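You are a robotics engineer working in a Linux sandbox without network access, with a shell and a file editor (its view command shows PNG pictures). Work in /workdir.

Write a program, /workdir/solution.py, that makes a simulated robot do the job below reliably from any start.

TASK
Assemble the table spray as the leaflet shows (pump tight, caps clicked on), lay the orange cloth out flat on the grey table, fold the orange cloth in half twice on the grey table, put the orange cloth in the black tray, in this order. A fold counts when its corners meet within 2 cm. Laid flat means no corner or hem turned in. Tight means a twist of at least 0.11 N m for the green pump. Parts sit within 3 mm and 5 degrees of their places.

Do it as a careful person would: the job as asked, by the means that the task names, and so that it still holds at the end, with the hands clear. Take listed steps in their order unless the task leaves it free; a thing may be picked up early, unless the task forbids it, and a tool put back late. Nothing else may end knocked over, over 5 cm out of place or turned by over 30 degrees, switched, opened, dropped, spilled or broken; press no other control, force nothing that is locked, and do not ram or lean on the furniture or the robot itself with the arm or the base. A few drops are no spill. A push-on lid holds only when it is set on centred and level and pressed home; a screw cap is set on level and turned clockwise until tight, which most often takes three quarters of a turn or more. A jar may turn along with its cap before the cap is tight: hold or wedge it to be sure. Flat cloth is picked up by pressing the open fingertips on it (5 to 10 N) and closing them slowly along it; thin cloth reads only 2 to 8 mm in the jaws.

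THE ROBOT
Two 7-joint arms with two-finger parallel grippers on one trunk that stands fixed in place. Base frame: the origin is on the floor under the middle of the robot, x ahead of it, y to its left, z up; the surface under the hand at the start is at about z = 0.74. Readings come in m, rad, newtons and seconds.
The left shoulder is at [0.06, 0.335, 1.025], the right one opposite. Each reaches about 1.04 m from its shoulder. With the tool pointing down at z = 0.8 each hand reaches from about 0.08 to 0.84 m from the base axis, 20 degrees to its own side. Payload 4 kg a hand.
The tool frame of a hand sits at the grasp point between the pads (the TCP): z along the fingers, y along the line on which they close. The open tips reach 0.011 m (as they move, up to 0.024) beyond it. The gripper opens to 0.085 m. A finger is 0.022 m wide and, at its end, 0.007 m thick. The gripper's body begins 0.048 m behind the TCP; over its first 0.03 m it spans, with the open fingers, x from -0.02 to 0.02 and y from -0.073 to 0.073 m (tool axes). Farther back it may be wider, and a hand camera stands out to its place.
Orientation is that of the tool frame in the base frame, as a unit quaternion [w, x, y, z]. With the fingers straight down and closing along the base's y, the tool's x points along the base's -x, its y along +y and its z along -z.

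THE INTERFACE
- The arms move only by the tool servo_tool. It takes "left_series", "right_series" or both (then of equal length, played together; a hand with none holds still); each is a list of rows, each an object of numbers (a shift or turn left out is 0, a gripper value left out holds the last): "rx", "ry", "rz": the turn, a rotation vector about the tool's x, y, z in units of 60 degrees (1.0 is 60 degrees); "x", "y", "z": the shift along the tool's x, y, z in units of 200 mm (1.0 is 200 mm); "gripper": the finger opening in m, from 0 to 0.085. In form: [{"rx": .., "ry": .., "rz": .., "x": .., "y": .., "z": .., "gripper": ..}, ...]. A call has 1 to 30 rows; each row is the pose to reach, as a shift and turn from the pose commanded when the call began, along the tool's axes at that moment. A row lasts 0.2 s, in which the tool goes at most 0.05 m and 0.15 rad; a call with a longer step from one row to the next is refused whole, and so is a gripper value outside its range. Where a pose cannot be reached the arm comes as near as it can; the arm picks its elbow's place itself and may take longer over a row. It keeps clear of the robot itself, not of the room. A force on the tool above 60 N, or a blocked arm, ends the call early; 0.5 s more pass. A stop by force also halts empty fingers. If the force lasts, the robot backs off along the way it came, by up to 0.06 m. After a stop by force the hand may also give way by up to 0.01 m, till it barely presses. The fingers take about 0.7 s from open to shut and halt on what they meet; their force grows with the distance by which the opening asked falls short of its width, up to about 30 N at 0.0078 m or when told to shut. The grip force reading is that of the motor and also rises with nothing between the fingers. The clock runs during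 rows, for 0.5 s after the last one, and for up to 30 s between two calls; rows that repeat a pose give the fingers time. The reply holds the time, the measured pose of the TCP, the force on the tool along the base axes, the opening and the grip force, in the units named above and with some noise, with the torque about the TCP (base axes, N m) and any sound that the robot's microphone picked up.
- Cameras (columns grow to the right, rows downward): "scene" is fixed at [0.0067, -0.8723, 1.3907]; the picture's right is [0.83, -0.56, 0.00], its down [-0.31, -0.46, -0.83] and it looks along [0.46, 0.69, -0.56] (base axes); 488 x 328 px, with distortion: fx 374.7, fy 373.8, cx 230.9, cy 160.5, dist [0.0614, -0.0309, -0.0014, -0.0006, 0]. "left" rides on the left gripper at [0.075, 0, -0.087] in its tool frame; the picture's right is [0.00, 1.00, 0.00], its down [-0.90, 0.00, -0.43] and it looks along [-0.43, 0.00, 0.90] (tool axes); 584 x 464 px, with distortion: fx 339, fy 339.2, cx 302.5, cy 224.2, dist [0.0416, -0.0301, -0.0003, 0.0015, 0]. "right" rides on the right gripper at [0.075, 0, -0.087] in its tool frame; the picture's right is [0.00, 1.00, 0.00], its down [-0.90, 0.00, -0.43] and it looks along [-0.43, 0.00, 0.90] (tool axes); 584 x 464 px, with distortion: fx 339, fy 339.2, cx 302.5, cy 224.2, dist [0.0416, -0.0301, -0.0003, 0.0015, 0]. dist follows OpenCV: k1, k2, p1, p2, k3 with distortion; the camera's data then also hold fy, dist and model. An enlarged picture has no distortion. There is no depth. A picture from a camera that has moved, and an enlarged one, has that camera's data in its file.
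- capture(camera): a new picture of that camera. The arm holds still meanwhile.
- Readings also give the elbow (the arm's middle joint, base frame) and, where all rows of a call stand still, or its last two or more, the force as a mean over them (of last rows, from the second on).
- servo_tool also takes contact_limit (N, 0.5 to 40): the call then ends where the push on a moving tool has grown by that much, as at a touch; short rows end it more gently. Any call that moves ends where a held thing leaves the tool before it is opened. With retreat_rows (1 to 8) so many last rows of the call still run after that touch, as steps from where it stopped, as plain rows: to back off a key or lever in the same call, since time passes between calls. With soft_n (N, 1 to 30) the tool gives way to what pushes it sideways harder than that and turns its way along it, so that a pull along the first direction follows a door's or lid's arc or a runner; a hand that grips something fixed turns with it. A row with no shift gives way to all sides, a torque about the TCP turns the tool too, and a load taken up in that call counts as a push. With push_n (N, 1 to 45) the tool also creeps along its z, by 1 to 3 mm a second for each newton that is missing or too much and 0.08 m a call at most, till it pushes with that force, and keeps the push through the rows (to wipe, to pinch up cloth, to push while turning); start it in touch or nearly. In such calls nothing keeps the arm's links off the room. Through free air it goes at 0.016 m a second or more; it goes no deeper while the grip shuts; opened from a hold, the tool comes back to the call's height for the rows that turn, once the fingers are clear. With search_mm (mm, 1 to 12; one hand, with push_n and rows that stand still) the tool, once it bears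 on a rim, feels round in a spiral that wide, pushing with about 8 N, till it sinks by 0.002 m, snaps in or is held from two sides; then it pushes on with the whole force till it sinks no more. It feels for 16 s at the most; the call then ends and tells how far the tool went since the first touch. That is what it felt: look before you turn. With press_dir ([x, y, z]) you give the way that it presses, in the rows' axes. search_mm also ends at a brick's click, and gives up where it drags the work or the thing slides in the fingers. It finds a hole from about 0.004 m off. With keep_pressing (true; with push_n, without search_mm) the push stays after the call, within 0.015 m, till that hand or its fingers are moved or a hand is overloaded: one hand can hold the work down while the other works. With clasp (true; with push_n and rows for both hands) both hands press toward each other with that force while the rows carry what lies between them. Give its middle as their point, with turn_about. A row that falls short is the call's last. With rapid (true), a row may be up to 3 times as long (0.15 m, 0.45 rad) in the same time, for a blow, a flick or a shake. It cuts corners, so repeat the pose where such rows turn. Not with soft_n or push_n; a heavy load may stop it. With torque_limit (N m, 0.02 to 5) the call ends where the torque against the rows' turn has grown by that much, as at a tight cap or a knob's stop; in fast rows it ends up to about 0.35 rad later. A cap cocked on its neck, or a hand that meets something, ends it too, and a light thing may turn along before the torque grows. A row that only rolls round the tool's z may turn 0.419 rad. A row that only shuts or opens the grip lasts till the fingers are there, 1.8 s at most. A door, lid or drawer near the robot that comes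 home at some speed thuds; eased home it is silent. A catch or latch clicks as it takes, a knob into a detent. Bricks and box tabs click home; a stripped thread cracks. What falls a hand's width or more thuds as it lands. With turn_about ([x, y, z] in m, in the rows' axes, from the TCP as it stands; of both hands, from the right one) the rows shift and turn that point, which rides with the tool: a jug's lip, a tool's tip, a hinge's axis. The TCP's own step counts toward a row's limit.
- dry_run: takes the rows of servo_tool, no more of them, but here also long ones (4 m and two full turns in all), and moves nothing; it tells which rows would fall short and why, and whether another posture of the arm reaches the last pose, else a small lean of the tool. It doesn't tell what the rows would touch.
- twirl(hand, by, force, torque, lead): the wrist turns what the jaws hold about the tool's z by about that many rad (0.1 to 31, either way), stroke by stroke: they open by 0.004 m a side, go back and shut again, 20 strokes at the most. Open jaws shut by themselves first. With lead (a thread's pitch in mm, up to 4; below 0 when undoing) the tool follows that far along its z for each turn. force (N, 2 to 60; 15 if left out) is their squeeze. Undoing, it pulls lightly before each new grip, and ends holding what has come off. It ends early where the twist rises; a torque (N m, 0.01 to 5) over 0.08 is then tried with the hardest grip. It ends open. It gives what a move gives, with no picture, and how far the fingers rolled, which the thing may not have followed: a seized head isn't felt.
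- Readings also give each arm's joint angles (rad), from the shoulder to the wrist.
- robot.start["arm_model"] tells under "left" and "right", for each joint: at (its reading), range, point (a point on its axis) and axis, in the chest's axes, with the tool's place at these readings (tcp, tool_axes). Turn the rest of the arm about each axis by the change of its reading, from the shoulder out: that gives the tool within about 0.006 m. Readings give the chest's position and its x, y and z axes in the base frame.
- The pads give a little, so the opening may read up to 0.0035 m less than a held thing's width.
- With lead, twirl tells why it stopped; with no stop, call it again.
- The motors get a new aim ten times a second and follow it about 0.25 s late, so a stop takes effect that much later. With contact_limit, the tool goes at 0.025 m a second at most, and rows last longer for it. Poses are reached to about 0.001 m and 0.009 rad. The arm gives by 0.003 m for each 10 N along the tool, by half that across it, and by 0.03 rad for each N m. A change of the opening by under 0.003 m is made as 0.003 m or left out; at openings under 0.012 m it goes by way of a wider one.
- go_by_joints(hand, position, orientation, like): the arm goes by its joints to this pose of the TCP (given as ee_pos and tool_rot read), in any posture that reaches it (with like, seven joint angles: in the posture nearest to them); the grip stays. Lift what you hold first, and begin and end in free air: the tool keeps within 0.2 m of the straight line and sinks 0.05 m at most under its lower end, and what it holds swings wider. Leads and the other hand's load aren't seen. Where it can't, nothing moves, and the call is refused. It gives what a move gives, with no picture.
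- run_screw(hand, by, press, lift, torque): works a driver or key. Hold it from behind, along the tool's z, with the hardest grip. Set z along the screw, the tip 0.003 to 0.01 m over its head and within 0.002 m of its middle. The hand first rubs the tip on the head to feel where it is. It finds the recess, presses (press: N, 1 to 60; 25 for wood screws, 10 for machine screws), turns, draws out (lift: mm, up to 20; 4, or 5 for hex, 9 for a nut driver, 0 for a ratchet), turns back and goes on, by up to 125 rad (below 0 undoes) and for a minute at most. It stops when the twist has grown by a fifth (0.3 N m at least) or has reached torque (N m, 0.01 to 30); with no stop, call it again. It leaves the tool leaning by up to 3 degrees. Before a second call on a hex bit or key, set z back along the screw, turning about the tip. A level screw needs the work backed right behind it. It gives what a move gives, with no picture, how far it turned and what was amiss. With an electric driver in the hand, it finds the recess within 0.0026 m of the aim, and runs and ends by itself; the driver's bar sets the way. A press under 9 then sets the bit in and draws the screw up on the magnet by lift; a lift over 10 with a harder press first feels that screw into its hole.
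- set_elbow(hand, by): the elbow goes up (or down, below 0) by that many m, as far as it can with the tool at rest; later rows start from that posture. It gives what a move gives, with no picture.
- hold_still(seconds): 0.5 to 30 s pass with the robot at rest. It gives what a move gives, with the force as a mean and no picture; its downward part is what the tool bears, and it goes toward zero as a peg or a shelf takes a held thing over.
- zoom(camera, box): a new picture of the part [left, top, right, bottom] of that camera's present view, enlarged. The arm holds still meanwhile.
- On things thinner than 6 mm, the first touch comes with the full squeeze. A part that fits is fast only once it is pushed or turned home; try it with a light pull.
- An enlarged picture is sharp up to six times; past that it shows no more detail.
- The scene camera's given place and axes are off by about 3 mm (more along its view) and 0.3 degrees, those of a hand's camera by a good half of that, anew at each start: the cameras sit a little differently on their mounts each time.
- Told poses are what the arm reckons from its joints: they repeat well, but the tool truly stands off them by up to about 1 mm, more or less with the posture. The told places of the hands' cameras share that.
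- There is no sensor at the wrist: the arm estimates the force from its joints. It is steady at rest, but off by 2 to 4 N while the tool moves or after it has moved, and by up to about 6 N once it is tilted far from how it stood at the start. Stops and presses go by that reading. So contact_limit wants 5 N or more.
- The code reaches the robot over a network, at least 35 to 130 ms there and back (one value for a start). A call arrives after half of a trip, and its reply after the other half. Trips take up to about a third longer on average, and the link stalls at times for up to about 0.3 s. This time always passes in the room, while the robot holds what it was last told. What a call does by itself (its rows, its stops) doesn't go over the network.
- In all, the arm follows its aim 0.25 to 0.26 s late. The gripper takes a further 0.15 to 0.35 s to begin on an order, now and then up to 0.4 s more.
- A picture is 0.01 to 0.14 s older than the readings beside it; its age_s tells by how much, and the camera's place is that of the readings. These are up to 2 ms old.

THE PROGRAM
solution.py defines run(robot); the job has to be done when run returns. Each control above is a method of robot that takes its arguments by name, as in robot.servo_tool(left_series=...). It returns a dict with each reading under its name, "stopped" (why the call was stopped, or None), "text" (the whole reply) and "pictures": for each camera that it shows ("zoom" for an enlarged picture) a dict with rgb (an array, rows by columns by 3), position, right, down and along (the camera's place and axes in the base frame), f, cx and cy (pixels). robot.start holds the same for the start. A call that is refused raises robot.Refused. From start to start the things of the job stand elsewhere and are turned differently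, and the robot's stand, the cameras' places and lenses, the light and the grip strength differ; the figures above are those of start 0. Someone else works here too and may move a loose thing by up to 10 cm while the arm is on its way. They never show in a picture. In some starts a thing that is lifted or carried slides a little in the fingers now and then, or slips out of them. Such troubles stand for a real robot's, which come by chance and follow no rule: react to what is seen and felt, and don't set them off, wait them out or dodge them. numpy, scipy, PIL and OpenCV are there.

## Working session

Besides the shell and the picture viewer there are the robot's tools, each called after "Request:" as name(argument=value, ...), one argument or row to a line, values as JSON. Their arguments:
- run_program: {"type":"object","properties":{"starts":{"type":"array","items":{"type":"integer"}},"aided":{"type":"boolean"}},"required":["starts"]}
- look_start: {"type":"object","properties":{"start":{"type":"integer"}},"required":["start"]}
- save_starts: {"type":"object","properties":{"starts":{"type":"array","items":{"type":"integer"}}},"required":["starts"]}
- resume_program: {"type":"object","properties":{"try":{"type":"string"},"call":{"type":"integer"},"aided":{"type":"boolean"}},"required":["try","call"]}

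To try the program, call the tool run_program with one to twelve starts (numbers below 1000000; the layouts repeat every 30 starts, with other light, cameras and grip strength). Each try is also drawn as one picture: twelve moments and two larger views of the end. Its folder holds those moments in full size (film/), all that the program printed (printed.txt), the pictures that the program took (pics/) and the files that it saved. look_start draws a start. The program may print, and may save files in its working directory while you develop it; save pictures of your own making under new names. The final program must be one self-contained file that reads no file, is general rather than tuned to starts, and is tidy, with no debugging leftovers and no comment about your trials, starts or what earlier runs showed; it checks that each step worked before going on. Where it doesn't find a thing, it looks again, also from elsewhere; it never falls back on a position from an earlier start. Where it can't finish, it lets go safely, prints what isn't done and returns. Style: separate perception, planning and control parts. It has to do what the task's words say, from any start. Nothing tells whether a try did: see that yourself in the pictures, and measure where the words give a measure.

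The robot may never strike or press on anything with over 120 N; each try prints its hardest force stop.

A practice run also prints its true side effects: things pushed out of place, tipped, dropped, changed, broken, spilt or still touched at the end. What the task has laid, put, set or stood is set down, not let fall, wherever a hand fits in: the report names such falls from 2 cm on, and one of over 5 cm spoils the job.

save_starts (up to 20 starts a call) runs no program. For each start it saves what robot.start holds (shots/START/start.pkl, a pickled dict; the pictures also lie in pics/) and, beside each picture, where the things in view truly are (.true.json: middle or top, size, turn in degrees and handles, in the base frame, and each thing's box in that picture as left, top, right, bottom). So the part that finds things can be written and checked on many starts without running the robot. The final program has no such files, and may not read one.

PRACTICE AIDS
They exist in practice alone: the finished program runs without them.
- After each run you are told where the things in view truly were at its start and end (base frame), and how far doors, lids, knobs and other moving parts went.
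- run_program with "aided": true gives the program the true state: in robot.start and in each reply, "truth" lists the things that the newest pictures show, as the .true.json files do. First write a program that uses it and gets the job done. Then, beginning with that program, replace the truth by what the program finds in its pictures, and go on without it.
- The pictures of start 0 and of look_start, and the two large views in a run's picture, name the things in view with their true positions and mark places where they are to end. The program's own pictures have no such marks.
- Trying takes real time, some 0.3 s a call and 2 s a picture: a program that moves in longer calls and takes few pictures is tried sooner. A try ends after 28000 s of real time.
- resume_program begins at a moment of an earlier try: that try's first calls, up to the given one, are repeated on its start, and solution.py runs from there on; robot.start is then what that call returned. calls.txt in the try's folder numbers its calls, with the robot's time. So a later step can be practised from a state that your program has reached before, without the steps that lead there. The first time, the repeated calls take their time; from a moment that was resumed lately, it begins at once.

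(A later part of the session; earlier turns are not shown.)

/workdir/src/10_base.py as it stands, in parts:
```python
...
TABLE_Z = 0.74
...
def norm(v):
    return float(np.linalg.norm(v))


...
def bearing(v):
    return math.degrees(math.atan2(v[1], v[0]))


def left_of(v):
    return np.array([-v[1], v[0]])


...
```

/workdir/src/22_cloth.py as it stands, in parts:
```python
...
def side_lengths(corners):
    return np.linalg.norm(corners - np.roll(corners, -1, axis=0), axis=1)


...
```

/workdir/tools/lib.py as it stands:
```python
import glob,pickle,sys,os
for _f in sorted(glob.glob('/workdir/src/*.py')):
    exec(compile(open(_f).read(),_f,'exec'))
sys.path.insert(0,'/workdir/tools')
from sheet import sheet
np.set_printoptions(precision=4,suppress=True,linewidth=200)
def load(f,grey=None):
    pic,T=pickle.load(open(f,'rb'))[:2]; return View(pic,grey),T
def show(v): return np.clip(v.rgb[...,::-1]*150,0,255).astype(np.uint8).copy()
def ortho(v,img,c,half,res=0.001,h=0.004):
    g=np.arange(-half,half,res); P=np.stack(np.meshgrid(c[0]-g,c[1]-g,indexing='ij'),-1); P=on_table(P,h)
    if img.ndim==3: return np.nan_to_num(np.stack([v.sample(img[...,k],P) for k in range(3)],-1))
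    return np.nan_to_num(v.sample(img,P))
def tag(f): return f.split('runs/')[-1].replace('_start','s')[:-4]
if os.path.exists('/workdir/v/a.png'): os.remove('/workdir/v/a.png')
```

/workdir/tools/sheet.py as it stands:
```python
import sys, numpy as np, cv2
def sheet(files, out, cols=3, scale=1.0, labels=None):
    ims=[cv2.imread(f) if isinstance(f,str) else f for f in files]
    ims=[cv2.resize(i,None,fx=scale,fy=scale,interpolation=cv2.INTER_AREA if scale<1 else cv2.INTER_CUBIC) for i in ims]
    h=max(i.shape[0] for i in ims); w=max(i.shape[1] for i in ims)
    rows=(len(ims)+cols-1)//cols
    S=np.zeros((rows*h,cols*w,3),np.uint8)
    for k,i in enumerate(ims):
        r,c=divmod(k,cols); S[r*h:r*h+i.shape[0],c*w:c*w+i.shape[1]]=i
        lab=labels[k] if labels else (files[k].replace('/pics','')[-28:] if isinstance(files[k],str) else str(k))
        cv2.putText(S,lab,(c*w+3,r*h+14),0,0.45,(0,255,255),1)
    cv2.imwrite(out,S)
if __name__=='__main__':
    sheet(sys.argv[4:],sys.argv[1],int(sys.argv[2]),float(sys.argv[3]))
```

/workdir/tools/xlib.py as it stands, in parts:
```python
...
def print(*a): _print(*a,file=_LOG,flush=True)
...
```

Request:
run_program(
  starts=[93,110,94,99,101,113,107,115,118,95,102,96],
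  aided=true,
)

```text
start 93: the program ran to its end; ended at 1358 s after 542 calls; force stops 0; side effects: none; picture: runs/034_start93/film.png
truly, at the start (base frame, m): white mister bottle middle [0.367, 0.284, 0.803], turned -67.0 degrees; yellow neck ring middle [0.313, 0.147, 0.744], turned 90.0 degrees; green pump middle [0.508, 0.28, 0.809], turned -93.0 degrees; spray button middle [0.467, 0.029, 0.748], turned 136.0 degrees; blue cover middle [0.441, 0.196, 0.756], turned -66.0 degrees; orange cloth middle [0.429, -0.045, 0.755], its own corners [[0.487, 0.044, 0.745], [0.511, -0.065, 0.741], [0.527, -0.143, 0.744], [0.269, -0.046, 0.746]], 39% lying open; grey table top [0.53, -0.06, 0.74], turned -90.0 degrees; cloth tray top [0.359, -0.364, 0.744], turned -127.0 degrees; pump stand middle [0.508, 0.28, 0.786], turned -93.0 degrees; black tray middle [0.359, -0.364, 0.755], turned -127.0 degrees; leaflet middle [0.744, -0.027, 0.873], turned -92.0 degrees
truly, at the end (base frame, m): white mister bottle middle [0.375, 0.376, 0.803], turned -66.0 degrees; yellow neck ring middle [0.375, 0.376, 0.847], turned 121.0 degrees; green pump middle [0.375, 0.376, 0.829], turned -123.0 degrees; blue cover middle [0.375, 0.376, 0.888], turned 38.0 degrees; orange cloth middle [0.356, -0.361, 0.751], its own corners [[0.341, -0.255, 0.748], [0.335, -0.262, 0.745], [0.347, -0.267, 0.745], [0.344, -0.269, 0.754]], 26% lying open; grey table top [0.53, -0.06, 0.74], turned -90.0 degrees; cloth tray top [0.359, -0.364, 0.744], turned -127.0 degrees; black tray middle [0.359, -0.364, 0.755], turned -127.0 degrees; pump stand middle [0.508, 0.28, 0.786], turned -93.0 degrees

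start 110: the program ran to its end; ended at 1234 s after 491 calls; force stops 0; side effects: none; picture: runs/034_start110/film.png
truly, at the start (base frame, m): white mister bottle middle [0.533, 0.333, 0.803], turned 91.0 degrees; yellow neck ring middle [0.457, 0.137, 0.744], turned 54.0 degrees; green pump middle [0.651, 0.195, 0.809], turned -109.0 degrees; blue cover middle [0.574, 0.154, 0.756], turned 48.0 degrees; orange cloth middle [0.554, -0.004, 0.755], its own corners [[0.645, 0.039, 0.743], [0.599, -0.068, 0.741], [0.616, -0.114, 0.749], [0.428, 0.076, 0.744]], 34% lying open; grey table top [0.63, -0.01, 0.74], turned -90.0 degrees; cloth tray top [0.422, -0.316, 0.744], turned -91.0 degrees; pump stand middle [0.651, 0.195, 0.786], turned -109.0 degrees; black tray middle [0.422, -0.316, 0.755], turned -91.0 degrees
truly, at the end (base frame, m): white mister bottle middle [0.477, 0.4, 0.803], turned 91.0 degrees; yellow neck ring middle [0.477, 0.4, 0.847], turned 84.0 degrees; green pump middle [0.477, 0.4, 0.829], turned -109.0 degrees; blue cover middle [0.477, 0.4, 0.888], turned 61.0 degrees; orange cloth middle [0.423, -0.314, 0.751], its own corners [[0.36, -0.243, 0.747], [0.35, -0.243, 0.756], [0.348, -0.242, 0.761], [0.36, -0.249, 0.759]], 25% lying open; cloth tray top [0.422, -0.316, 0.744], turned -91.0 degrees; black tray middle [0.422, -0.316, 0.755], turned -91.0 degrees

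start 94: the program ran to its end; ended at 1229 s after 467 calls; force stops 0; side effects: none; picture: runs/034_start94/film.png
truly, at the start (base frame, m): white mister bottle middle [0.509, 0.048, 0.803], turned 71.0 degrees; yellow neck ring middle [0.338, 0.059, 0.744], turned 95.0 degrees; green pump middle [0.689, 0.087, 0.809], turned -125.0 degrees; spray button middle [0.453, 0.113, 0.748], turned -53.0 degrees; blue cover middle [0.415, 0.203, 0.756], turned -94.0 degrees; orange cloth middle [0.531, -0.12, 0.757], its own corners [[0.604, -0.045, 0.753], [0.592, -0.146, 0.741], [0.639, -0.2, 0.742], [0.374, -0.166, 0.741]], 34% lying open; grey table top [0.63, -0.11, 0.74], turned -90.0 degrees; cloth tray top [0.487, -0.404, 0.744], turned -106.0 degrees; pump stand middle [0.689, 0.087, 0.786], turned -125.0 degrees; black tray middle [0.487, -0.404, 0.755], turned -106.0 degrees
truly, at the end (base frame, m): white mister bottle middle [0.502, 0.4, 0.803], turned 71.0 degrees; yellow neck ring middle [0.501, 0.4, 0.847], turned 124.0 degrees; green pump middle [0.502, 0.4, 0.829], turned -138.0 degrees; blue cover middle [0.502, 0.4, 0.888], turned -109.0 degrees; orange cloth middle [0.486, -0.403, 0.751], its own corners [[0.443, -0.312, 0.748], [0.436, -0.317, 0.751], [0.441, -0.311, 0.759], [0.439, -0.322, 0.76]], 26% lying open; grey table top [0.63, -0.11, 0.74], turned -90.0 degrees; cloth tray top [0.487, -0.404, 0.744], turned -106.0 degrees; black tray middle [0.487, -0.404, 0.755], turned -106.0 degrees

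start 99: the program ran to its end; ended at 1656 s after 627 calls; force stops 0; side effects: none; picture: runs/034_start99/film.png
truly, at the start (base frame, m): white mister bottle middle [0.428, 0.433, 0.803], turned -87.0 degrees; yellow neck ring middle [0.509, 0.262, 0.744], turned -78.0 degrees; green pump middle [0.345, 0.331, 0.809], turned -62.0 degrees; spray button middle [0.393, 0.499, 0.748], turned -83.0 degrees; blue cover middle [0.293, 0.24, 0.756], turned 45.0 degrees; orange cloth middle [0.374, 0.047, 0.755], its own corners [[0.462, 0.117, 0.746], [0.421, 0.019, 0.741], [0.447, -0.006, 0.775], [0.223, 0.048, 0.747]], 36% lying open; grey table top [0.53, 0.09, 0.74], turned -90.0 degrees; cloth tray top [0.44, -0.273, 0.744], turned -126.0 degrees; pump stand middle [0.345, 0.331, 0.786], turned -62.0 degrees; leaflet middle [0.661, 0.278, 0.873], turned -93.0 degrees
truly, at the end (base frame, m): white mister bottle middle [0.477, 0.423, 0.803], turned -97.0 degrees; blue cover middle [0.477, 0.423, 0.888], turned 135.0 degrees; orange cloth middle [0.291, 0.142, 0.748], its own corners [[0.231, 0.218, 0.741], [0.26, 0.204, 0.748], [0.222, 0.219, 0.747], [0.215, 0.212, 0.741]], 26% lying open; grey table top [0.53, 0.09, 0.74], turned -90.0 degrees; cloth tray top [0.44, -0.274, 0.744], turned -126.0 degrees; pump stand middle [0.345, 0.331, 0.786], turned -62.0 degrees; black tray middle [0.44, -0.274, 0.755], turned -126.0 degrees

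start 101: the program ran to its end; ended at 1260 s after 468 calls; force stops 0; side effects: none; picture: runs/034_start101/film.png
truly, at the start (base frame, m): white mister bottle middle [0.303, 0.207, 0.803], turned -87.0 degrees; yellow neck ring middle [0.419, 0.309, 0.744], turned -49.0 degrees; green pump middle [0.552, 0.384, 0.809], turned -113.0 degrees; spray button middle [0.348, 0.444, 0.748], turned -79.0 degrees; blue cover middle [0.568, 0.217, 0.756], turned -85.0 degrees; orange cloth middle [0.485, 0.09, 0.758], its own corners [[0.57, 0.137, 0.753], [0.539, 0.05, 0.741], [0.567, 0.036, 0.747], [0.334, 0.104, 0.757]], 31% lying open; grey table top [0.58, 0.09, 0.74], turned -90.0 degrees; cloth tray top [0.388, -0.236, 0.744], turned -78.0 degrees; pump stand middle [0.552, 0.384, 0.786], turned -113.0 degrees; black tray middle [0.388, -0.236, 0.755], turned -78.0 degrees
truly, at the end (base frame, m): white mister bottle middle [0.3, 0.45, 0.803], turned -89.0 degrees; yellow neck ring middle [0.3, 0.45, 0.847], turned -79.0 degrees; green pump middle [0.3, 0.45, 0.829], turned -155.0 degrees; blue cover middle [0.3, 0.45, 0.888], turned -101.0 degrees; orange cloth middle [0.385, -0.23, 0.751], its own corners [[0.305, -0.178, 0.745], [0.303, -0.174, 0.757], [0.299, -0.168, 0.755], [0.305, -0.179, 0.751]], 26% lying open; grey table top [0.58, 0.09, 0.74], turned -90.0 degrees; cloth tray top [0.388, -0.236, 0.744], turned -78.0 degrees; black tray middle [0.388, -0.236, 0.755], turned -78.0 degrees; pump stand middle [0.552, 0.384, 0.786], turned -113.0 degrees

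start 113: the program ran to its end; ended at 820 s after 373 calls; force stops 0; side effects: none; picture: runs/034_start113/film.png
truly, at the start (base frame, m): white mister bottle middle [0.472, 0.23, 0.803], turned 112.0 degrees; yellow neck ring middle [0.297, 0.326, 0.744], turned 121.0 degrees; green pump middle [0.424, 0.36, 0.809], turned -126.0 degrees; spray button middle [0.358, 0.215, 0.748], turned 150.0 degrees; blue cover middle [0.507, 0.165, 0.756], turned 162.0 degrees; orange cloth middle [0.375, 0.019, 0.756], its own corners [[0.466, 0.069, 0.746], [0.45, -0.03, 0.744], [0.444, -0.09, 0.759], [0.218, 0.043, 0.745]], 31% lying open; grey table top [0.53, 0.04, 0.74], turned -90.0 degrees; cloth tray top [0.331, -0.237, 0.744], turned -103.0 degrees; pump stand middle [0.424, 0.36, 0.786], turned -126.0 degrees; black tray middle [0.331, -0.237, 0.755], turned -103.0 degrees; leaflet middle [0.668, 0.068, 0.873], turned -85.0 degrees
truly, at the end (base frame, m): white mister bottle middle [0.473, 0.229, 0.803], turned 112.0 degrees; yellow neck ring middle [0.473, 0.228, 0.847], turned 68.0 degrees; green pump middle [0.473, 0.229, 0.829], turned -159.0 degrees; spray button middle [0.404, 0.377, 0.756], turned 137.0 degrees; blue cover middle [0.507, 0.165, 0.756], turned 162.0 degrees; orange cloth middle [0.336, -0.042, 0.751], its own corners [[0.466, 0.01, 0.772], [0.244, 0.038, 0.75], [0.232, -0.104, 0.741], [0.295, 0.028, 0.741]], 36% lying open; grey table top [0.53, 0.04, 0.74], turned -90.0 degrees; cloth tray top [0.331, -0.237, 0.744], turned -103.0 degrees; leaflet middle [0.668, 0.068, 0.873], turned -85.0 degrees; pump stand middle [0.424, 0.36, 0.786], turned -126.0 degrees; black tray middle [0.331, -0.237, 0.755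], turned -103.0 degrees

start 107: the program ran to its end; ended at 1197 s after 463 calls; force stops 0; side effects: none; picture: runs/034_start107/film.png
truly, at the start (base frame, m): white mister bottle middle [0.414, 0.291, 0.803], turned 20.0 degrees; yellow neck ring middle [0.526, 0.138, 0.744], turned 42.0 degrees; green pump middle [0.638, 0.218, 0.809], turned -85.0 degrees; spray button middle [0.502, 0.187, 0.748], turned -162.0 degrees; blue cover middle [0.426, 0.147, 0.756], turned -146.0 degrees; orange cloth middle [0.529, -0.031, 0.758], its own corners [[0.632, 0.001, 0.746], [0.596, -0.098, 0.741], [0.555, -0.081, 0.774], [0.389, 0.038, 0.748]], 35% lying open; grey table top [0.68, -0.01, 0.74], turned -90.0 degrees; cloth tray top [0.625, -0.297, 0.744], turned -75.0 degrees; pump stand middle [0.638, 0.218, 0.786], turned -85.0 degrees; black tray middle [0.625, -0.297, 0.755], turned -75.0 degrees
truly, at the end (base frame, m): white mister bottle middle [0.414, 0.291, 0.803], turned 19.0 degrees; orange cloth middle [0.627, -0.296, 0.752], its own corners [[0.535, -0.243, 0.756], [0.553, -0.249, 0.764], [0.541, -0.239, 0.746], [0.542, -0.251, 0.748]], 25% lying open; cloth tray top [0.625, -0.297, 0.744], turned -75.0 degrees; black tray middle [0.625, -0.297, 0.755], turned -75.0 degrees

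start 115: the program ran to its end; ended at 1224 s after 523 calls; force stops 0; side effects: none; picture: runs/034_start115/film.png
truly, at the start (base frame, m): white mister bottle middle [0.474, 0.353, 0.803], turned 29.0 degrees; yellow neck ring middle [0.69, 0.329, 0.744], turned 149.0 degrees; green pump middle [0.717, 0.233, 0.809], turned -118.0 degrees; spray button middle [0.625, 0.137, 0.748], turned -24.0 degrees; blue cover middle [0.604, 0.271, 0.756], turned -128.0 degrees; orange cloth middle [0.607, 0.002, 0.758], its own corners [[0.703, 0.045, 0.753], [0.68, -0.048, 0.743], [0.635, -0.035, 0.763], [0.457, 0.042, 0.751]], 31% lying open; grey table top [0.73, 0.04, 0.74], turned -90.0 degrees; cloth tray top [0.618, -0.324, 0.744], turned -97.0 degrees; pump stand middle [0.717, 0.233, 0.786], turned -118.0 degrees; black tray middle [0.618, -0.324, 0.755], turned -97.0 degrees
truly, at the end (base frame, m): white mister bottle middle [0.477, 0.349, 0.803], turned 30.0 degrees; yellow neck ring middle [0.477, 0.348, 0.847], turned 4.0 degrees; green pump middle [0.477, 0.349, 0.829], turned 129.0 degrees; blue cover middle [0.477, 0.349, 0.888], turned -142.0 degrees; orange cloth middle [0.613, -0.323, 0.75], its own corners [[0.546, -0.251, 0.745], [0.554, -0.236, 0.752], [0.542, -0.255, 0.751], [0.557, -0.241, 0.745]], 26% lying open; grey table top [0.73, 0.04, 0.74], turned -90.0 degrees; cloth tray top [0.618, -0.324, 0.744], turned -97.0 degrees; black tray middle [0.618, -0.324, 0.755], turned -97.0 degrees

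start 118: the program ran to its end; ended at 1159 s after 469 calls; force stops 0; side effects: none; picture: runs/034_start118/film.png
truly, at the start (base frame, m): white mister bottle middle [0.43, 0.339, 0.803], turned -80.0 degrees; yellow neck ring middle [0.603, 0.097, 0.744], turned -40.0 degrees; green pump middle [0.608, 0.206, 0.809], turned -119.0 degrees; spray button middle [0.697, 0.067, 0.748], turned 25.0 degrees; blue cover middle [0.447, 0.223, 0.756], turned -11.0 degrees; orange cloth middle [0.612, -0.09, 0.756], its own corners [[0.703, -0.065, 0.759], [0.678, -0.145, 0.742], [0.653, -0.201, 0.774], [0.449, -0.071, 0.751]], 36% lying open; grey table top [0.73, -0.06, 0.74], turned -90.0 degrees; cloth tray top [0.684, -0.362, 0.744], turned -69.0 degrees; pump stand middle [0.608, 0.206, 0.786], turned -119.0 degrees
truly, at the end (base frame, m): white mister bottle middle [0.43, 0.339, 0.803], turned -78.0 degrees; yellow neck ring middle [0.431, 0.339, 0.847], turned 13.0 degrees; green pump middle [0.43, 0.339, 0.829], turned -116.0 degrees; blue cover middle [0.43, 0.339, 0.888], turned 39.0 degrees; orange cloth middle [0.683, -0.037, 0.744], its own corners [[0.758, -0.186, 0.752], [0.748, -0.184, 0.741], [0.747, 0.112, 0.744], [0.756, 0.109, 0.756]], 50% lying open; grey table top [0.73, -0.06, 0.74], turned -90.0 degrees; cloth tray top [0.684, -0.362, 0.744], turned -69.0 degrees; pump stand middle [0.608, 0.206, 0.786], turned -119.0 degrees; leaflet middle [0.907, 0.109, 0.873], turned -89.0 degrees; black tray middle [0.684, -0.362, 0.755], turned -69.0 degrees

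start 95: the program ran to its end; ended at 1270 s after 489 calls; force stops 0; side effects: none; picture: runs/034_start95/film.png
truly, at the start (base frame, m): white mister bottle middle [0.331, 0.276, 0.803], turned -165.0 degrees; yellow neck ring middle [0.538, 0.285, 0.744], turned 64.0 degrees; green pump middle [0.487, 0.423, 0.809], turned -70.0 degrees; spray button middle [0.424, 0.252, 0.748], turned -69.0 degrees; blue cover middle [0.471, 0.302, 0.756], turned -109.0 degrees; orange cloth middle [0.363, 0.054, 0.757], its own corners [[0.456, 0.095, 0.748], [0.426, 0.005, 0.743], [0.413, -0.06, 0.743], [0.217, 0.091, 0.753]], 29% lying open; grey table top [0.53, 0.09, 0.74], turned -90.0 degrees; cloth tray top [0.442, -0.28, 0.744], turned -110.0 degrees; pump stand middle [0.487, 0.423, 0.786], turned -70.0 degrees
truly, at the end (base frame, m): white mister bottle middle [0.328, 0.398, 0.803], turned -168.0 degrees; yellow neck ring middle [0.328, 0.398, 0.847], turned 43.0 degrees; green pump middle [0.328, 0.398, 0.829], turned -114.0 degrees; blue cover middle [0.328, 0.398, 0.888], turned -154.0 degrees; orange cloth middle [0.437, -0.268, 0.751], its own corners [[0.391, -0.175, 0.749], [0.403, -0.171, 0.75], [0.386, -0.194, 0.761], [0.387, -0.182, 0.759]], 27% lying open; grey table top [0.53, 0.09, 0.74], turned -90.0 degrees; cloth tray top [0.441, -0.28, 0.744], turned -110.0 degrees; black tray middle [0.441, -0.28, 0.755], turned -110.0 degrees; pump stand middle [0.487, 0.423, 0.786], turned -70.0 degrees

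start 102: the program ran to its end; ended at 1003 s after 406 calls; force stops 0; side effects: none; picture: runs/034_start102/film.png
truly, at the start (base frame, m): white mister bottle middle [0.477, 0.346, 0.803], turned 151.0 degrees; yellow neck ring middle [0.474, 0.426, 0.744], turned -3.0 degrees; green pump middle [0.713, 0.402, 0.809], turned -74.0 degrees; spray button middle [0.554, 0.462, 0.748], turned -132.0 degrees; blue cover middle [0.556, 0.256, 0.756], turned -129.0 degrees; orange cloth middle [0.525, 0.131, 0.755], its own corners [[0.615, 0.16, 0.756], [0.598, 0.072, 0.743], [0.581, 0.101, 0.753], [0.37, 0.145, 0.764]], 36% lying open; grey table top [0.68, 0.09, 0.74], turned -90.0 degrees; cloth tray top [0.542, -0.264, 0.744], turned -85.0 degrees; pump stand middle [0.713, 0.402, 0.786], turned -74.0 degrees
truly, at the end (base frame, m): white mister bottle middle [0.477, 0.501, 0.803], turned 152.0 degrees; yellow neck ring middle [0.477, 0.502, 0.847], turned 44.0 degrees; green pump middle [0.477, 0.501, 0.829], turned -104.0 degrees; blue cover middle [0.477, 0.501, 0.888], turned -128.0 degrees; orange cloth middle [0.547, -0.262, 0.75], its own corners [[0.468, -0.2, 0.745], [0.476, -0.201, 0.76], [0.469, -0.192, 0.749], [0.47, -0.199, 0.748]], 26% lying open; cloth tray top [0.542, -0.264, 0.744], turned -85.0 degrees; black tray middle [0.542, -0.264, 0.755], turned -85.0 degrees; pump stand middle [0.713, 0.402, 0.786], turned -74.0 degrees

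start 96: the program ran to its end; ended at 1152 s after 443 calls; force stops 0; side effects: none; picture: runs/034_start96/film.png
truly, at the start (base frame, m): white mister bottle middle [0.586, 0.31, 0.803], turned -48.0 degrees; yellow neck ring middle [0.293, 0.21, 0.744], turned 6.0 degrees; green pump middle [0.377, 0.262, 0.809], turned -62.0 degrees; spray button middle [0.503, 0.217, 0.748], turned -129.0 degrees; blue cover middle [0.362, 0.364, 0.756], turned 56.0 degrees; orange cloth middle [0.41, 0.094, 0.759], its own corners [[0.485, 0.142, 0.746], [0.447, 0.043, 0.741], [0.499, 0.047, 0.741], [0.333, 0.065, 0.785]], 24% lying open; grey table top [0.53, 0.04, 0.74], turned -90.0 degrees; cloth tray top [0.376, -0.266, 0.744], turned -106.0 degrees; pump stand middle [0.377, 0.262, 0.786], turned -62.0 degrees; black tray middle [0.376, -0.266, 0.755], turned -106.0 degrees; leaflet middle [0.747, 0.134, 0.873], turned -94.0 degrees
truly, at the end (base frame, m): white mister bottle middle [0.579, 0.374, 0.803], turned -46.0 degrees; yellow neck ring middle [0.579, 0.374, 0.847], turned 97.0 degrees; green pump middle [0.579, 0.374, 0.829], turned -77.0 degrees; blue cover middle [0.579, 0.374, 0.888], turned -22.0 degrees; orange cloth middle [0.485, 0.04, 0.745], its own corners [[0.509, -0.105, 0.75], [0.503, 0.183, 0.769], [0.547, 0.19, 0.744], [0.551, -0.105, 0.75]], 46% lying open; grey table top [0.53, 0.04, 0.74], turned -90.0 degrees; cloth tray top [0.376, -0.266, 0.744], turned -106.0 degrees; pump stand middle [0.377, 0.262, 0.786], turned -62.0 degrees; black tray middle [0.376, -0.266, 0.755], turned -106.0 degrees; leaflet middle [0.747, 0.134, 0.873], turned -94.0 degrees
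```

```bash
cd /workdir; for d in runs/034_*; do echo "== $d"; grep "^ERR1\|^ERR2\|^ERRS\|^FAILED\|Trouble\|^BOTTLE" $d/log.txt | sed -E 's/Knack\(opening=([0-9.]+).*inset=([0-9.]+), arc=([0-9.]+).*/w\1 i\2 a\3/' | cut -c1-90 | tr '\n' ';'; echo; echo "lays: $(grep '^SEEN' $d/log.txt | awk '{printf "%s ", ($2=="lay"? $NF : $2)}')"; echo "unwinds $(grep -c go_by $d/log.txt) reach $(grep -c 'out of reach' $d/log.txt)"; done
```

```text
== runs/034_start101
BOTTLE [0.3011 0.4491] Mat(end=np.float64(0.5500000000000002), y=np.float64(0.120000000000;ERR1 7 w0.04 i0.018 a0.38;ERR2 19 0.0 w0.044 i0.0 a0.3;ERRS 12 [4, -2] 625.7;ERR1 16 w0.04 i0.018 a0.28;ERR2 30 0.03 w0.044 i0.0 a0.4;ERR1 6 w0.04 i0.018 a0.38;ERR2 15 0.03 w0.044 i0.0 a0.4;ERRS 13 [0, 9] 1259.9;
lays: 0.31 0.89 0.97 1.0 f1 f2 st 0.2 0.49 0.47 0.83 1.0 f1 f2 0.25 0.34 0.88 0.98 f1 f2 st 
unwinds 11 reach 7
== runs/034_start102
BOTTLE [0.4775 0.4997] Mat(end=np.float64(0.6370000000000002), y=np.float64(0.165000000000;ERR1 22 w0.04 i0.018 a0.28;ERR1 10 w0.04 i0.035 a0.28;ERR2 14 0.015 w0.044 i0.0 a0.3;ERRS 11 [5, 1] 1002.9;FAILED Traceback (most recent call last):;    raise Trouble("the cloth is out of reach");<run_path>.Trouble: the cloth is out of reach;
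lays: 0.36 0.75 0.69 0.66 0.9 1.0 f1 0.28 0.31 0.35 0.64 0.76 0.6 1.0 f1 f2 st 
unwinds 4 reach 7
== runs/034_start107
BOTTLE [0.415  0.2919] Mat(end=np.float64(0.6500000000000002), y=np.float64(2.775557561562;ERR1 8 w0.04 i0.018 a0.38;ERR2 14 0.015 w0.044 i0.0 a0.3;ERRS 10 [-2, -2] 662.7;ERR1 12 w0.04 i0.018 a0.28;ERR2 19 0.03 w0.044 i0.0 a0.4;ERRS 19 [-1, 2] 1196.9;
lays: 0.35 0.56 0.65 0.88 0.73 1.0 f1 f2 st 0.25 0.33 0.51 0.5 0.44 0.51 0.32 0.94 0.99 f1 f2 st 
unwinds 7 reach 13
== runs/034_start110
BOTTLE [0.4777 0.4004] Mat(end=np.float64(0.6620000000000001), y=np.float64(-0.02999999999;ERR1 4 w0.04 i0.035 a0.28;ERR2 16 0.015 w0.04 i0.0 a0.4;ERRS 14 [-1, 0] 666.0;ERR1 6 w0.04 i0.018 a0.28;ERR2 20 0.015 w0.04 i0.0 a0.4;ERRS 20 [-3, 2] 945.8;ERR1 16 w0.04 i0.018 a0.28;ERR2 14 0.0 w0.044 i0.0 a0.4;ERRS 14 [0, 2] 1233.8;
lays: 0.31 0.99 1.0 f1 f2 st 0.39 0.5 0.59 0.99 f1 f2 st 0.22 0.34 0.51 1.0 f1 f2 st 
unwinds 9 reach 3
== runs/034_start113
FAILED Traceback (most recent call last):;    raise Trouble(f"the {part.name} cannot be taken");<run_path>.Trouble: the spray button cannot be taken;
lays: 
unwinds 27 reach 0
== runs/034_start115
BOTTLE [0.4779 0.3474] Mat(end=np.float64(0.7000000000000003), y=np.float64(-0.01499999999;ERR1 12 w0.04 i0.035 a0.28;ERR2 296 0.0 w0.04 i0.0 a0.4;ERR2 297 0.0 w0.04 i0.0 a0.4;ERR1 11 w0.04 i0.018 a0.28;ERR2 21 0.0 w0.044 i0.0 a0.3;ERRS 22 [3, 2] 1224.0;
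lays: 0.31 0.83 1.0 f1 f2 f2 0.28 0.33 0.46 0.79 0.99 f1 f2 st 
unwinds 16 reach 10
== runs/034_start118
BOTTLE [0.431  0.3392] Mat(end=np.float64(0.7000000000000003), y=np.float64(-0.02999999999;ERR1 18 w0.04 i0.035 a0.38;ERR2 293 0.03 w0.04 i0.0 a0.3;ERR2 293 0.03 w0.04 i0.0 a0.3;ERR1 16 w0.04 i0.035 a0.38;ERR2 20 0.03 w0.04 i0.0 a0.4;ERRS 19 [-6, -1] 939.8;ERR1 10 w0.04 i0.035 a0.38;ERR2 298 0.03 w0.044 i0.0 a0.3;ERR2 298 0.03 w0.044 i0.0 a0.3;
lays: 0.36 0.78 0.78 0.78 0.78 0.3 0.7 0.99 f1 f2 f2 0.28 0.43 0.49 0.58 0.99 f1 f2 st 0.25 0.97 0.99 1.0 f1 f2 f2 
unwinds 11 reach 22
== runs/034_start93
BOTTLE [0.3747 0.3767] Mat(end=np.float64(0.505), y=np.float64(0.015000000000000291)) 452.;ERR1 12 w0.04 i0.035 a0.38;ERR2 23 0.015 w0.044 i0.0 a0.4;ERRS 25 [-3, 0] 900.9;ERR1 16 w0.04 i0.035 a0.28;ERR2 21 0.0 w0.044 i0.0 a0.4;ERRS 14 [0, -1] 1357.5;
lays: 0.32 0.31 0.31 0.28 0.21 0.3 0.97 1.0 f1 f2 st 0.28 0.34 0.35 0.3 0.64 0.77 1.0 f1 f2 st 
unwinds 20 reach 7
== runs/034_start94
BOTTLE [0.5013 0.3998] Mat(end=np.float64(0.5870000000000002), y=np.float64(0.060000000000;ERR1 9 w0.04 i0.035 a0.28;ERR2 19 0.015 w0.044 i0.0 a0.3;ERRS 24 [3, -4] 802.8;ERR1 28 w0.04 i0.035 a0.38;ERR1 5 w0.04 i0.035 a0.28;ERR2 10 0.03 w0.04 i0.0 a0.4;ERRS 11 [6, 2] 1228.4;
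lays: 0.34 0.39 0.52 0.55 0.77 0.94 0.95 1.0 f1 f2 st 0.27 0.36 0.98 1.0 f1 0.28 1.0 f1 f2 st 
unwinds 5 reach 5
== runs/034_start95
BOTTLE [0.3288 0.3994] Mat(end=np.float64(0.505), y=np.float64(0.06000000000000033)) 350.3;ERR1 15 w0.04 i0.035 a0.28;ERR2 17 0.015 w0.04 i0.0 a0.4;ERRS 19 [1, 12] 567.3;ERR1 14 w0.04 i0.018 a0.38;ERR2 24 0.03 w0.04 i0.0 a0.3;ERRS 31 [1, 12] 909.0;ERR1 12 w0.04 i0.018 a0.28;ERR2 16 0.015 w0.044 i0.0 a0.3;ERRS 29 [4, 11] 1270.3;
lays: 0.29 0.95 1.0 f1 f2 st 0.27 0.52 0.52 0.85 1.0 f1 f2 st 0.25 0.31 0.28 0.63 0.99 f1 f2 st 
unwinds 12 reach 8
== runs/034_start96
BOTTLE [0.5785 0.375 ] Mat(end=np.float64(0.52), y=np.float64(0.04500000000000032)) 371.8;ERR1 27 w0.04 i0.018 a0.38;ERR1 12 w0.04 i0.035 a0.28;ERR2 25 0.015 w0.04 i0.0 a0.3;ERRS 15 [-4, 1] 886.8;ERR1 45 w0.04 i0.018 a0.38;
lays: 0.24 0.36 0.89 1.0 0.99 f1 0.42 0.42 0.67 1.0 f1 f2 st 0.52 0.9 0.78 0.97 1.0 f1 
unwinds 7 reach 7
== runs/034_start99
BOTTLE [0.4752 0.4215] Mat(end=np.float64(0.49), y=np.float64(0.06000000000000033)) 323.2;ERR1 13 w0.04 i0.018 a0.38;ERR2 15 0.0 w0.04 i0.0 a0.4;ERRS 21 [-8, -2] 564.0;ERR1 17 w0.04 i0.035 a0.38;ERR2 19 0.015 w0.044 i0.0 a0.3;ERRS 18 [-4, 1] 960.2;ERR1 15 w0.04 i0.035 a0.38;ERR2 296 0.0 w0.044 i0.0 a0.4;ERR2 46 0.0 w0.044 i0.0 a0.4;
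lays: 0.36 0.7 0.99 f1 f2 st 0.26 0.3 0.29 0.3 0.53 0.92 0.99 f1 f2 st 0.44 0.48 0.48 0.5 0.21 0.23 0.4 0.43 0.42 0.44 0.42 0.72 1.0 f1 f2 f2 
unwinds 11 reach 12
```

```bash
cd /workdir && cat > tools/t29.py <<'E'
exec(open('/workdir/tools/lib.py').read())
import json
mm=lambda a: np.round(np.array(a)*1000).astype(int).tolist()
which=sys.argv[1]
for d in sys.argv[2:]:
    R=[json.loads(l) for l in open(d+'/data.jsonl')]
    for i,r in enumerate(R):
        if r['tag']!='seen'+which: continue
        j=i-1
        while not R[j]['tag'].startswith('seen'): j-=1
        b=R[j]; mid={x['tag']:x for x in R[j+1:i]}; C0=np.array(b['C']); C=np.array(r['C']); way=np.array(r['way']); k=r['knack']; s=f"{d[-3:]} {r['n']:3d} "
        jaws=mm(mid['pinched']['jaws']) if 'pinched' in mid else None
        if which=='f1':
            o=np.argsort(C0[:,:2]@way); low=sorted(o[:2],key=lambda i:C0[i,1]); up=sorted(o[2:],key=lambda i:C0[i,1])
            D=(C[up]-C[low]); moved=(C[low]-C0[low])[:,:2]
            print(s,f"w{way[0]:+.0f} i{k['inset']} a{k['arc']} jaws{jaws} lag",mm(D[:,:2]@way),'y',mm(D[:,1]),'z',mm(C[up,2]-TABLE_Z),'base',mm(moved@way),mm(moved[:,1]),'len0',mm((C0[up]-C0[low])[:,:2]@way),'sides',mm(side_lengths(np.array(r['quad']))),'seams',r['seams'])
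        if which=='f2':
            op=-np.array(r['way1']); e=np.argsort(C0[:,:2]@way); low=sorted(e[:2],key=lambda i:C0[i,2]); up=sorted(e[2:],key=lambda i:-C0[i,2]); o=low+up
            dd=C[o,:2]-C[o[:2],:2].mean(0)
            print(s,f"w{k['opening']} a{k['arc']} s{k['aside']} jaws{jaws} max",mm(max(norm(a-b) for a in dd for b in dd)),'lag',mm(dd@way),'side',mm(dd@op),'z',mm(C[o,2]-TABLE_Z),'base',mm((C[o[:2],:2]-C0[o[:2],:2]).mean(0)@way),'sides',mm(side_lengths(np.array(r['quad']))),r['seams'])
        if which=='st':
            w0=np.array(r['way0']); o=np.argsort(C0[:,2]); f=lambda C,w:(mm((C[o,:2]-C[o[0],:2])@w)[1:],mm((C[o,:2]-C[o[0],:2])@left_of(w))[1:])
            mx=lambda C:mm(max(norm((a-b)[:2]) for a in C for b in C))
            print(s,f"jaws{jaws} turn {bearing(way)-bearing(w0):.0f} max {mx(C0)}->{mx(C)}",*f(C0,w0),'->',*f(C,way),'sides',mm(side_lengths(np.array(r['quad']))),r['seams'])
E
python3 tools/t29.py f1 runs/034_*; python3 tools/t29.py f2 runs/034_*;  python3 tools/t29.py st runs/034_*
```

```text
101 232  w+1 i0.018 a0.38 jaws[2, 6] lag [3, 5] y [6, 2] z [18, 5] base [2, 0] [-1, -2] len0 [291, 294] sides [148, 298, 143, 301] seams 0
101 350  w+1 i0.018 a0.28 jaws[3, 7] lag [-16, -12] y [3, 0] z [6, 2] base [2, 1] [0, -1] len0 [294, 292] sides [149, 296, 149, 306] seams 0
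101 441  w+1 i0.018 a0.38 jaws[2, 6] lag [-6, 3] y [2, 1] z [16, 15] base [5, -4] [0, -2] len0 [289, 296] sides [145, 297, 146, 303] seams 0
102 254  w+1 i0.018 a0.28 jaws[3, 8] lag [-8, -22] y [-3, -4] z [15, 5] base [1, 8] [3, 4] len0 [294, 292] sides [155, 296, 148, 299] seams 0
102 381  w+1 i0.035 a0.28 jaws[3, 4] lag [-7, 3] y [7, 2] z [13, 3] base [1, -2] [0, -1] len0 [296, 291] sides [146, 296, 148, 298] seams 0
107 255  w+1 i0.018 a0.38 jaws[6, 6] lag [-6, 5] y [6, -1] z [9, 11] base [4, 2] [-3, 1] len0 [295, 295] sides [147, 296, 148, 303] seams 0
107 436  w+1 i0.018 a0.28 jaws[2, 3] lag [-12, -2] y [3, 1] z [4, 6] base [1, 1] [-2, -1] len0 [292, 292] sides [140, 295, 147, 304] seams 0
110 267  w-1 i0.035 a0.28 jaws[7, 4] lag [3, 0] y [-3, 1] z [7, 18] base [-4, 0] [-1, 0] len0 [292, 295] sides [142, 295, 141, 292] seams 0
110 367  w-1 i0.018 a0.28 jaws[4, 4] lag [-6, 1] y [-1, 0] z [7, 20] base [-3, 4] [1, 2] len0 [291, 293] sides [138, 294, 146, 291] seams 0
110 465  w+1 i0.018 a0.28 jaws[3, 5] lag [-15, -4] y [4, -1] z [1, 19] base [4, 2] [0, -1] len0 [294, 292] sides [146, 294, 149, 301] seams 0
115 372  w-1 i0.035 a0.28 jaws[3, 3] lag [-7, -11] y [-1, -5] z [7, 11] base [3, -2] [1, 0] len0 [295, 295] sides [144, 301, 148, 291] seams 0
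115 498  w+1 i0.018 a0.28 jaws[3, 3] lag [6, -7] y [0, -9] z [14, 1] base [-1, 1] [1, 1] len0 [295, 291] sides [147, 296, 144, 301] seams 0
118 264  w-1 i0.035 a0.38 jaws[4, 6] lag [-18, -16] y [-1, 0] z [9, 9] base [-5, -9] [-2, 1] len0 [291, 290] sides [150, 304, 155, 297] seams 0
118 366  w+1 i0.035 a0.38 jaws[6, 3] lag [-14, -11] y [7, 1] z [1, 1] base [-5, 3] [1, 1] len0 [292, 287] sides [147, 298, 150, 306] seams 1
118 463  w-1 i0.035 a0.38 jaws[3, 7] lag [-10, -9] y [-2, -3] z [12, 16] base [-2, 0] [0, 2] len0 [294, 295] sides [150, 307, 149, 300] seams 0
t93 351  w+1 i0.035 a0.38 jaws[3, 3] lag [-12, -9] y [-3, -5] z [9, 15] base [-5, 3] [0, 0] len0 [289, 295] sides [149, 297, 149, 302] seams 0
t93 512  w+1 i0.035 a0.28 jaws[4, 3] lag [-16, -11] y [3, 0] z [10, 3] base [-3, 1] [-4, 0] len0 [290, 291] sides [146, 298, 153, 301] seams 0
t94 297  w+1 i0.035 a0.28 jaws[3, 3] lag [-9, -6] y [-1, -2] z [7, 16] base [3, 2] [0, 0] len0 [295, 296] sides [145, 294, 146, 302] seams 0
t94 399  w+1 i0.035 a0.38 jaws[3, 3] lag [-14, -26] y [-3, -11] z [10, 9] base [1, -2] [1, -1] len0 [297, 295] sides [154, 289, 149, 300] seams 0
t94 439  w+1 i0.035 a0.28 jaws[3, 3] lag [-5, -3] y [1, -4] z [6, 13] base [0, 0] [0, 0] len0 [291, 294] sides [143, 294, 144, 303] seams 0
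t95 216  w+1 i0.035 a0.28 jaws[3, 7] lag [-11, -15] y [2, -1] z [1, 2] base [2, 3] [0, -1] len0 [294, 294] sides [148, 294, 147, 299] seams 0
t95 331  w+1 i0.018 a0.38 jaws[3, 5] lag [-14, -9] y [-1, -3] z [2, 19] base [2, 4] [-3, 0] len0 [291, 296] sides [147, 298, 148, 302] seams 0
t95 461  w+1 i0.018 a0.28 jaws[7, 4] lag [-1, -10] y [0, -7] z [3, 5] base [-2, 1] [1, 1] len0 [290, 295] sides [147, 294, 143, 305] seams 0
t96 250  w-1 i0.018 a0.38 jaws[7, 8] lag [-27, -19] y [1, 1] z [1, 1] base [6, -11] [-2, -4] len0 [294, 295] sides [152, 302, 159, 291] seams 0
t96 324  w-1 i0.035 a0.28 jaws[4, 7] lag [-12, -8] y [-2, 3] z [9, 5] base [0, -8] [-1, 1] len0 [295, 289] sides [146, 302, 149, 296] seams 0
t96 443  w-1 i0.018 a0.38 jaws[4, 3] lag [42, 44] y [0, -7] z [10, 29] base [5, -1] [-2, -1] len0 [296, 292] sides [133, 296, 131, 299] seams 223
t99 216  w+1 i0.018 a0.38 jaws[4, 3] lag [-13, -9] y [3, 0] z [13, 3] base [2, 1] [-2, 0] len0 [293, 294] sides [147, 295, 149, 306] seams 0
t99 359  w+1 i0.035 a0.38 jaws[4, 4] lag [-15, -16] y [5, -5] z [5, 6] base [1, 3] [0, 1] len0 [294, 293] sides [149, 295, 148, 307] seams 0
t99 602  w+1 i0.035 a0.38 jaws[8, 4] lag [-11, -14] y [6, -6] z [16, 1] base [2, 1] [0, -1] len0 [292, 293] sides [150, 294, 151, 303] seams 0
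101 245  w0.044 a0.3 s0.0 jaws[6] max 19 lag [1, -1, -18, -13] side [2, -2, -1, -5] z [1, 3, 2, 15] base -2 sides [145, 155, 149, 157] 73
101 363  w0.044 a0.4 s0.03 jaws[5] max 30 lag [0, 0, -17, 3] side [7, -7, 10, -13] z [1, 1, 6, 20] base -1 sides [156, 172, 149, 145] 399
101 454  w0.044 a0.4 s0.03 jaws[6] max 15 lag [1, -1, -14, -4] side [0, 0, 4, 1] z [1, 6, 20, 27] base -1 sides [149, 148, 147, 135] 292
102 392  w0.044 a0.3 s0.015 jaws[10] max 14 lag [1, -1, -10, -7] side [2, -2, -2, -11] z [1, 2, 3, 16] base -1 sides [145, 148, 149, 146] 10
107 266  w0.044 a0.3 s0.015 jaws[8] max 14 lag [0, 0, -13, -11] side [2, -2, 2, -5] z [1, 4, 8, 13] base -5 sides [147, 151, 150, 149] 2
107 449  w0.044 a0.4 s0.03 jaws[6] max 19 lag [1, -1, -11, 2] side [-2, 2, 7, -8] z [1, 4, 12, 21] base 0 sides [149, 158, 148, 139] 288
110 279  w0.04 a0.4 s0.015 jaws[5] max 16 lag [0, 0, -9, 7] side [-1, 1, 1, 2] z [2, 9, 14, 14] base 10 sides [145, 147, 150, 152] 116
110 379  w0.04 a0.4 s0.015 jaws[6] max 20 lag [1, -1, -18, 2] side [-3, 3, 0, -5] z [2, 10, 16, 17] base -1 sides [147, 147, 150, 162] 235
110 477  w0.044 a0.4 s0.0 jaws[6] max 14 lag [0, 0, -5, -3] side [-5, 5, 7, -7] z [3, 14, 20, 17] base -1 sides [150, 150, 149, 150] 206
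115 382  w0.04 a0.4 s0.0 jaws[4] max 296 lag [6, -6, 7, 23] side [-6, 6, -7, -23] z [1, 11, 1, 1] base 1 sides [142, 304, 145, 292] 0
115 392  w0.04 a0.4 s0.0 jaws[3] max 297 lag [7, -7, 5, 15] side [-7, 7, -5, -15] z [3, 11, 1, 1] base 1 sides [142, 297, 144, 287] 0
115 509  w0.044 a0.3 s0.0 jaws[5] max 21 lag [-4, 4, -11, 9] side [-5, 5, 2, 7] z [1, 1, 8, 8] base 7 sides [146, 160, 151, 148] 122
118 267  w0.04 a0.3 s0.03 jawsNone max 293 lag [-1, 1, 19, 15] side [1, -1, -19, -15] z [9, 9, 3, 2] base 0 sides [149, 301, 153, 293] 0
118 270  w0.04 a0.3 s0.03 jawsNone max 293 lag [-1, 1, 19, 15] side [1, -1, -19, -15] z [9, 9, 3, 2] base 0 sides [149, 301, 152, 293] 0
118 378  w0.04 a0.4 s0.03 jaws[8] max 20 lag [-1, 1, 1, -2] side [6, -6, -15, 6] z [1, 1, 13, 15] base -4 sides [146, 152, 149, 150] 385
118 466  w0.044 a0.3 s0.03 jawsNone max 298 lag [0, 0, 9, 10] side [0, 0, -9, -10] z [12, 16, 4, 1] base 0 sides [149, 306, 148, 297] 0
118 469  w0.044 a0.3 s0.03 jawsNone max 298 lag [0, 0, 9, 10] side [0, 0, -9, -10] z [12, 16, 4, 1] base 0 sides [149, 306, 149, 296] 0
t93 366  w0.044 a0.4 s0.015 jaws[5] max 23 lag [-3, 3, -5, -19] side [-6, 6, -13, -2] z [1, 7, 11, 5] base -1 sides [149, 160, 149, 149] 255
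t93 528  w0.044 a0.4 s0.0 jaws[10] max 21 lag [0, 0, -12, -9] side [-6, 6, 4, -13] z [1, 1, 6, 9] base 0 sides [152, 150, 151, 151] 229
t94 309  w0.044 a0.3 s0.015 jaws[5] max 19 lag [-1, 1, -11, 8] side [-5, 5, 2, -2] z [3, 7, 13, 16] base -1 sides [146, 157, 149, 148] 146
t94 452  w0.04 a0.4 s0.03 jaws[6] max 10 lag [-2, 2, -7, 1] side [-3, 3, 5, 1] z [3, 6, 14, 16] base -6 sides [150, 150, 147, 148] 76
t95 229  w0.04 a0.4 s0.015 jaws[8] max 17 lag [-1, 1, -3, 8] side [-7, 7, 5, -8] z [1, 1, 13, 10] base -3 sides [149, 151, 148, 150] 386
t95 346  w0.04 a0.3 s0.03 jaws[6] max 24 lag [-1, 1, -6, 15] side [-7, 7, 4, -9] z [1, 11, 12, 21] base -2 sides [149, 150, 147, 148] 385
t95 475  w0.044 a0.3 s0.015 jaws[6] max 16 lag [-3, 3, 3, 13] side [-5, 5, 4, -2] z [5, 5, 17, 17] base -6 sides [148, 148, 147, 146] 180
t96 337  w0.04 a0.3 s0.015 jaws[6] max 25 lag [1, -1, -14, 5] side [-4, 4, 3, -12] z [1, 2, 11, 34] base -2 sides [147, 139, 150, 159] 472
t99 231  w0.04 a0.4 s0.0 jaws[7] max 15 lag [0, 0, -1, 5] side [4, -4, 3, -9] z [3, 3, 8, 13] base -1 sides [147, 148, 148, 148] 147
t99 373  w0.044 a0.3 s0.015 jaws[7] max 19 lag [-2, 2, 1, 12] side [-8, 8, 7, -8] z [5, 4, 13, 20] base -2 sides [150, 147, 148, 149] 291
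t99 614  w0.044 a0.4 s0.0 jaws[4] max 296 lag [-4, 4, 29, 10] side [4, -4, -29, -10] z [1, 9, 3, 1] base 1 sides [148, 292, 143, 300] 0
t99 627  w0.044 a0.4 s0.0 jaws[6] max 46 lag [-4, 4, -4, 8] side [-8, 8, 1, -37] z [1, 1, 7, 8] base 0 sides [149, 148, 150, 146] 360
101 259  jaws[8] turn 11 max 19->12 [-19, -2, -14] [4, 5, 8] -> [-5, 7, 4] [2, 5, 5] sides [146, 153, 144, 149] 89
101 468  jaws[8] turn 10 max 15->13 [-1, -14, -4] [-1, -5, -2] -> [1, -11, -4] [0, -4, -1] sides [150, 152, 144, 151] 92
102 406  jaws[6] turn 6 max 14->11 [-2, -11, -8] [3, 3, 12] -> [-1, -8, 2] [2, 2, 8] sides [148, 152, 143, 146] 113
107 280  jaws[8] turn 13 max 14->10 [0, -13, -11] [5, 0, 7] -> [2, -7, 1] [4, 0, 3] sides [149, 156, 150, 152] 109
107 463  jaws[7] turn 18 max 19->19 [-2, -12, 1] [-3, -9, 6] -> [12, 2, 13] [-2, -7, 9] sides [154, 153, 149, 151] 337
110 293  jaws[6] turn -2 max 16->14 [-1, -10, 6] [3, 3, 3] -> [0, -3, 11] [2, -2, 0] sides [147, 145, 145, 149] 104
110 393  jaws[7] turn -5 max 20->20 [-2, -19, 1] [6, 3, -2] -> [6, -5, 15] [6, 1, -3] sides [151, 144, 142, 155] 326
110 491  jaws[6] turn 5 max 14->14 [0, -3, -5] [-9, 3, -12] -> [0, 6, -1] [-10, 0, -12] sides [151, 150, 146, 145] 225
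115 523  jaws[6] turn -5 max 21->22 [-8, -15, 5] [10, 2, -2] -> [-11, -16, 4] [10, 6, -3] sides [150, 160, 145, 148] 151
118 392  jaws[9] turn 23 max 20->19 [-3, 0, -4] [-11, 9, -11] -> [0, 5, 5] [-11, 8, -10] sides [152, 151, 149, 150] 337
t93 380  jaws[8] turn -36 max 23->25 [-16, 5, -2] [-4, -13, 7] -> [4, 22, 16] [-8, -13, 3] sides [151, 150, 146, 146] 285
t93 542  jaws[8] turn -37 max 21->14 [0, -12, -9] [13, 2, 19] -> [-3, -9, 0] [13, 1, 11] sides [149, 152, 149, 152] 359
t94 324  jaws[5] turn -15 max 19->24 [2, -10, 9] [-10, -7, -3] -> [12, -1, 23] [-11, -7, -4] sides [151, 159, 148, 148] 163
t94 467  jaws[6] turn -23 max 10->11 [3, -5, 3] [-6, -9, -4] -> [7, 0, 11] [-5, -2, -1] sides [150, 154, 148, 147] 155
t95 243  jaws[8] turn -19 max 17->19 [-1, 8, -4] [15, 15, 3] -> [-7, 11, 4] [16, 16, 1] sides [155, 153, 144, 150] 286
t95 360  jaws[10] turn -18 max 24->31 [2, -5, 16] [-15, -11, 1] -> [16, 16, 31] [-16, -16, -1] sides [154, 153, 152, 150] 490
t95 489  jaws[8] turn -19 max 16->29 [-6, 10, 0] [10, 7, 1] -> [-8, 20, 8] [10, 2, -1] sides [154, 159, 146, 153] 282
t96 351  jaws[8] turn -19 max 25->15 [-3, -16, 4] [8, 8, -8] -> [5, -8, 3] [6, 3, -7] sides [149, 149, 149, 157] 352
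t99 245  jaws[9] turn 56 max 15->21 [1, -1, 5] [9, 1, 14] -> [-10, 0, 11] [11, 2, 10] sides [148, 158, 148, 147] 301
t99 387  jaws[12] turn 57 max 19->18 [-5, -1, 9] [16, 1, 17] -> [-3, -1, 13] [15, 1, 13] sides [149, 151, 150, 147] 347
```

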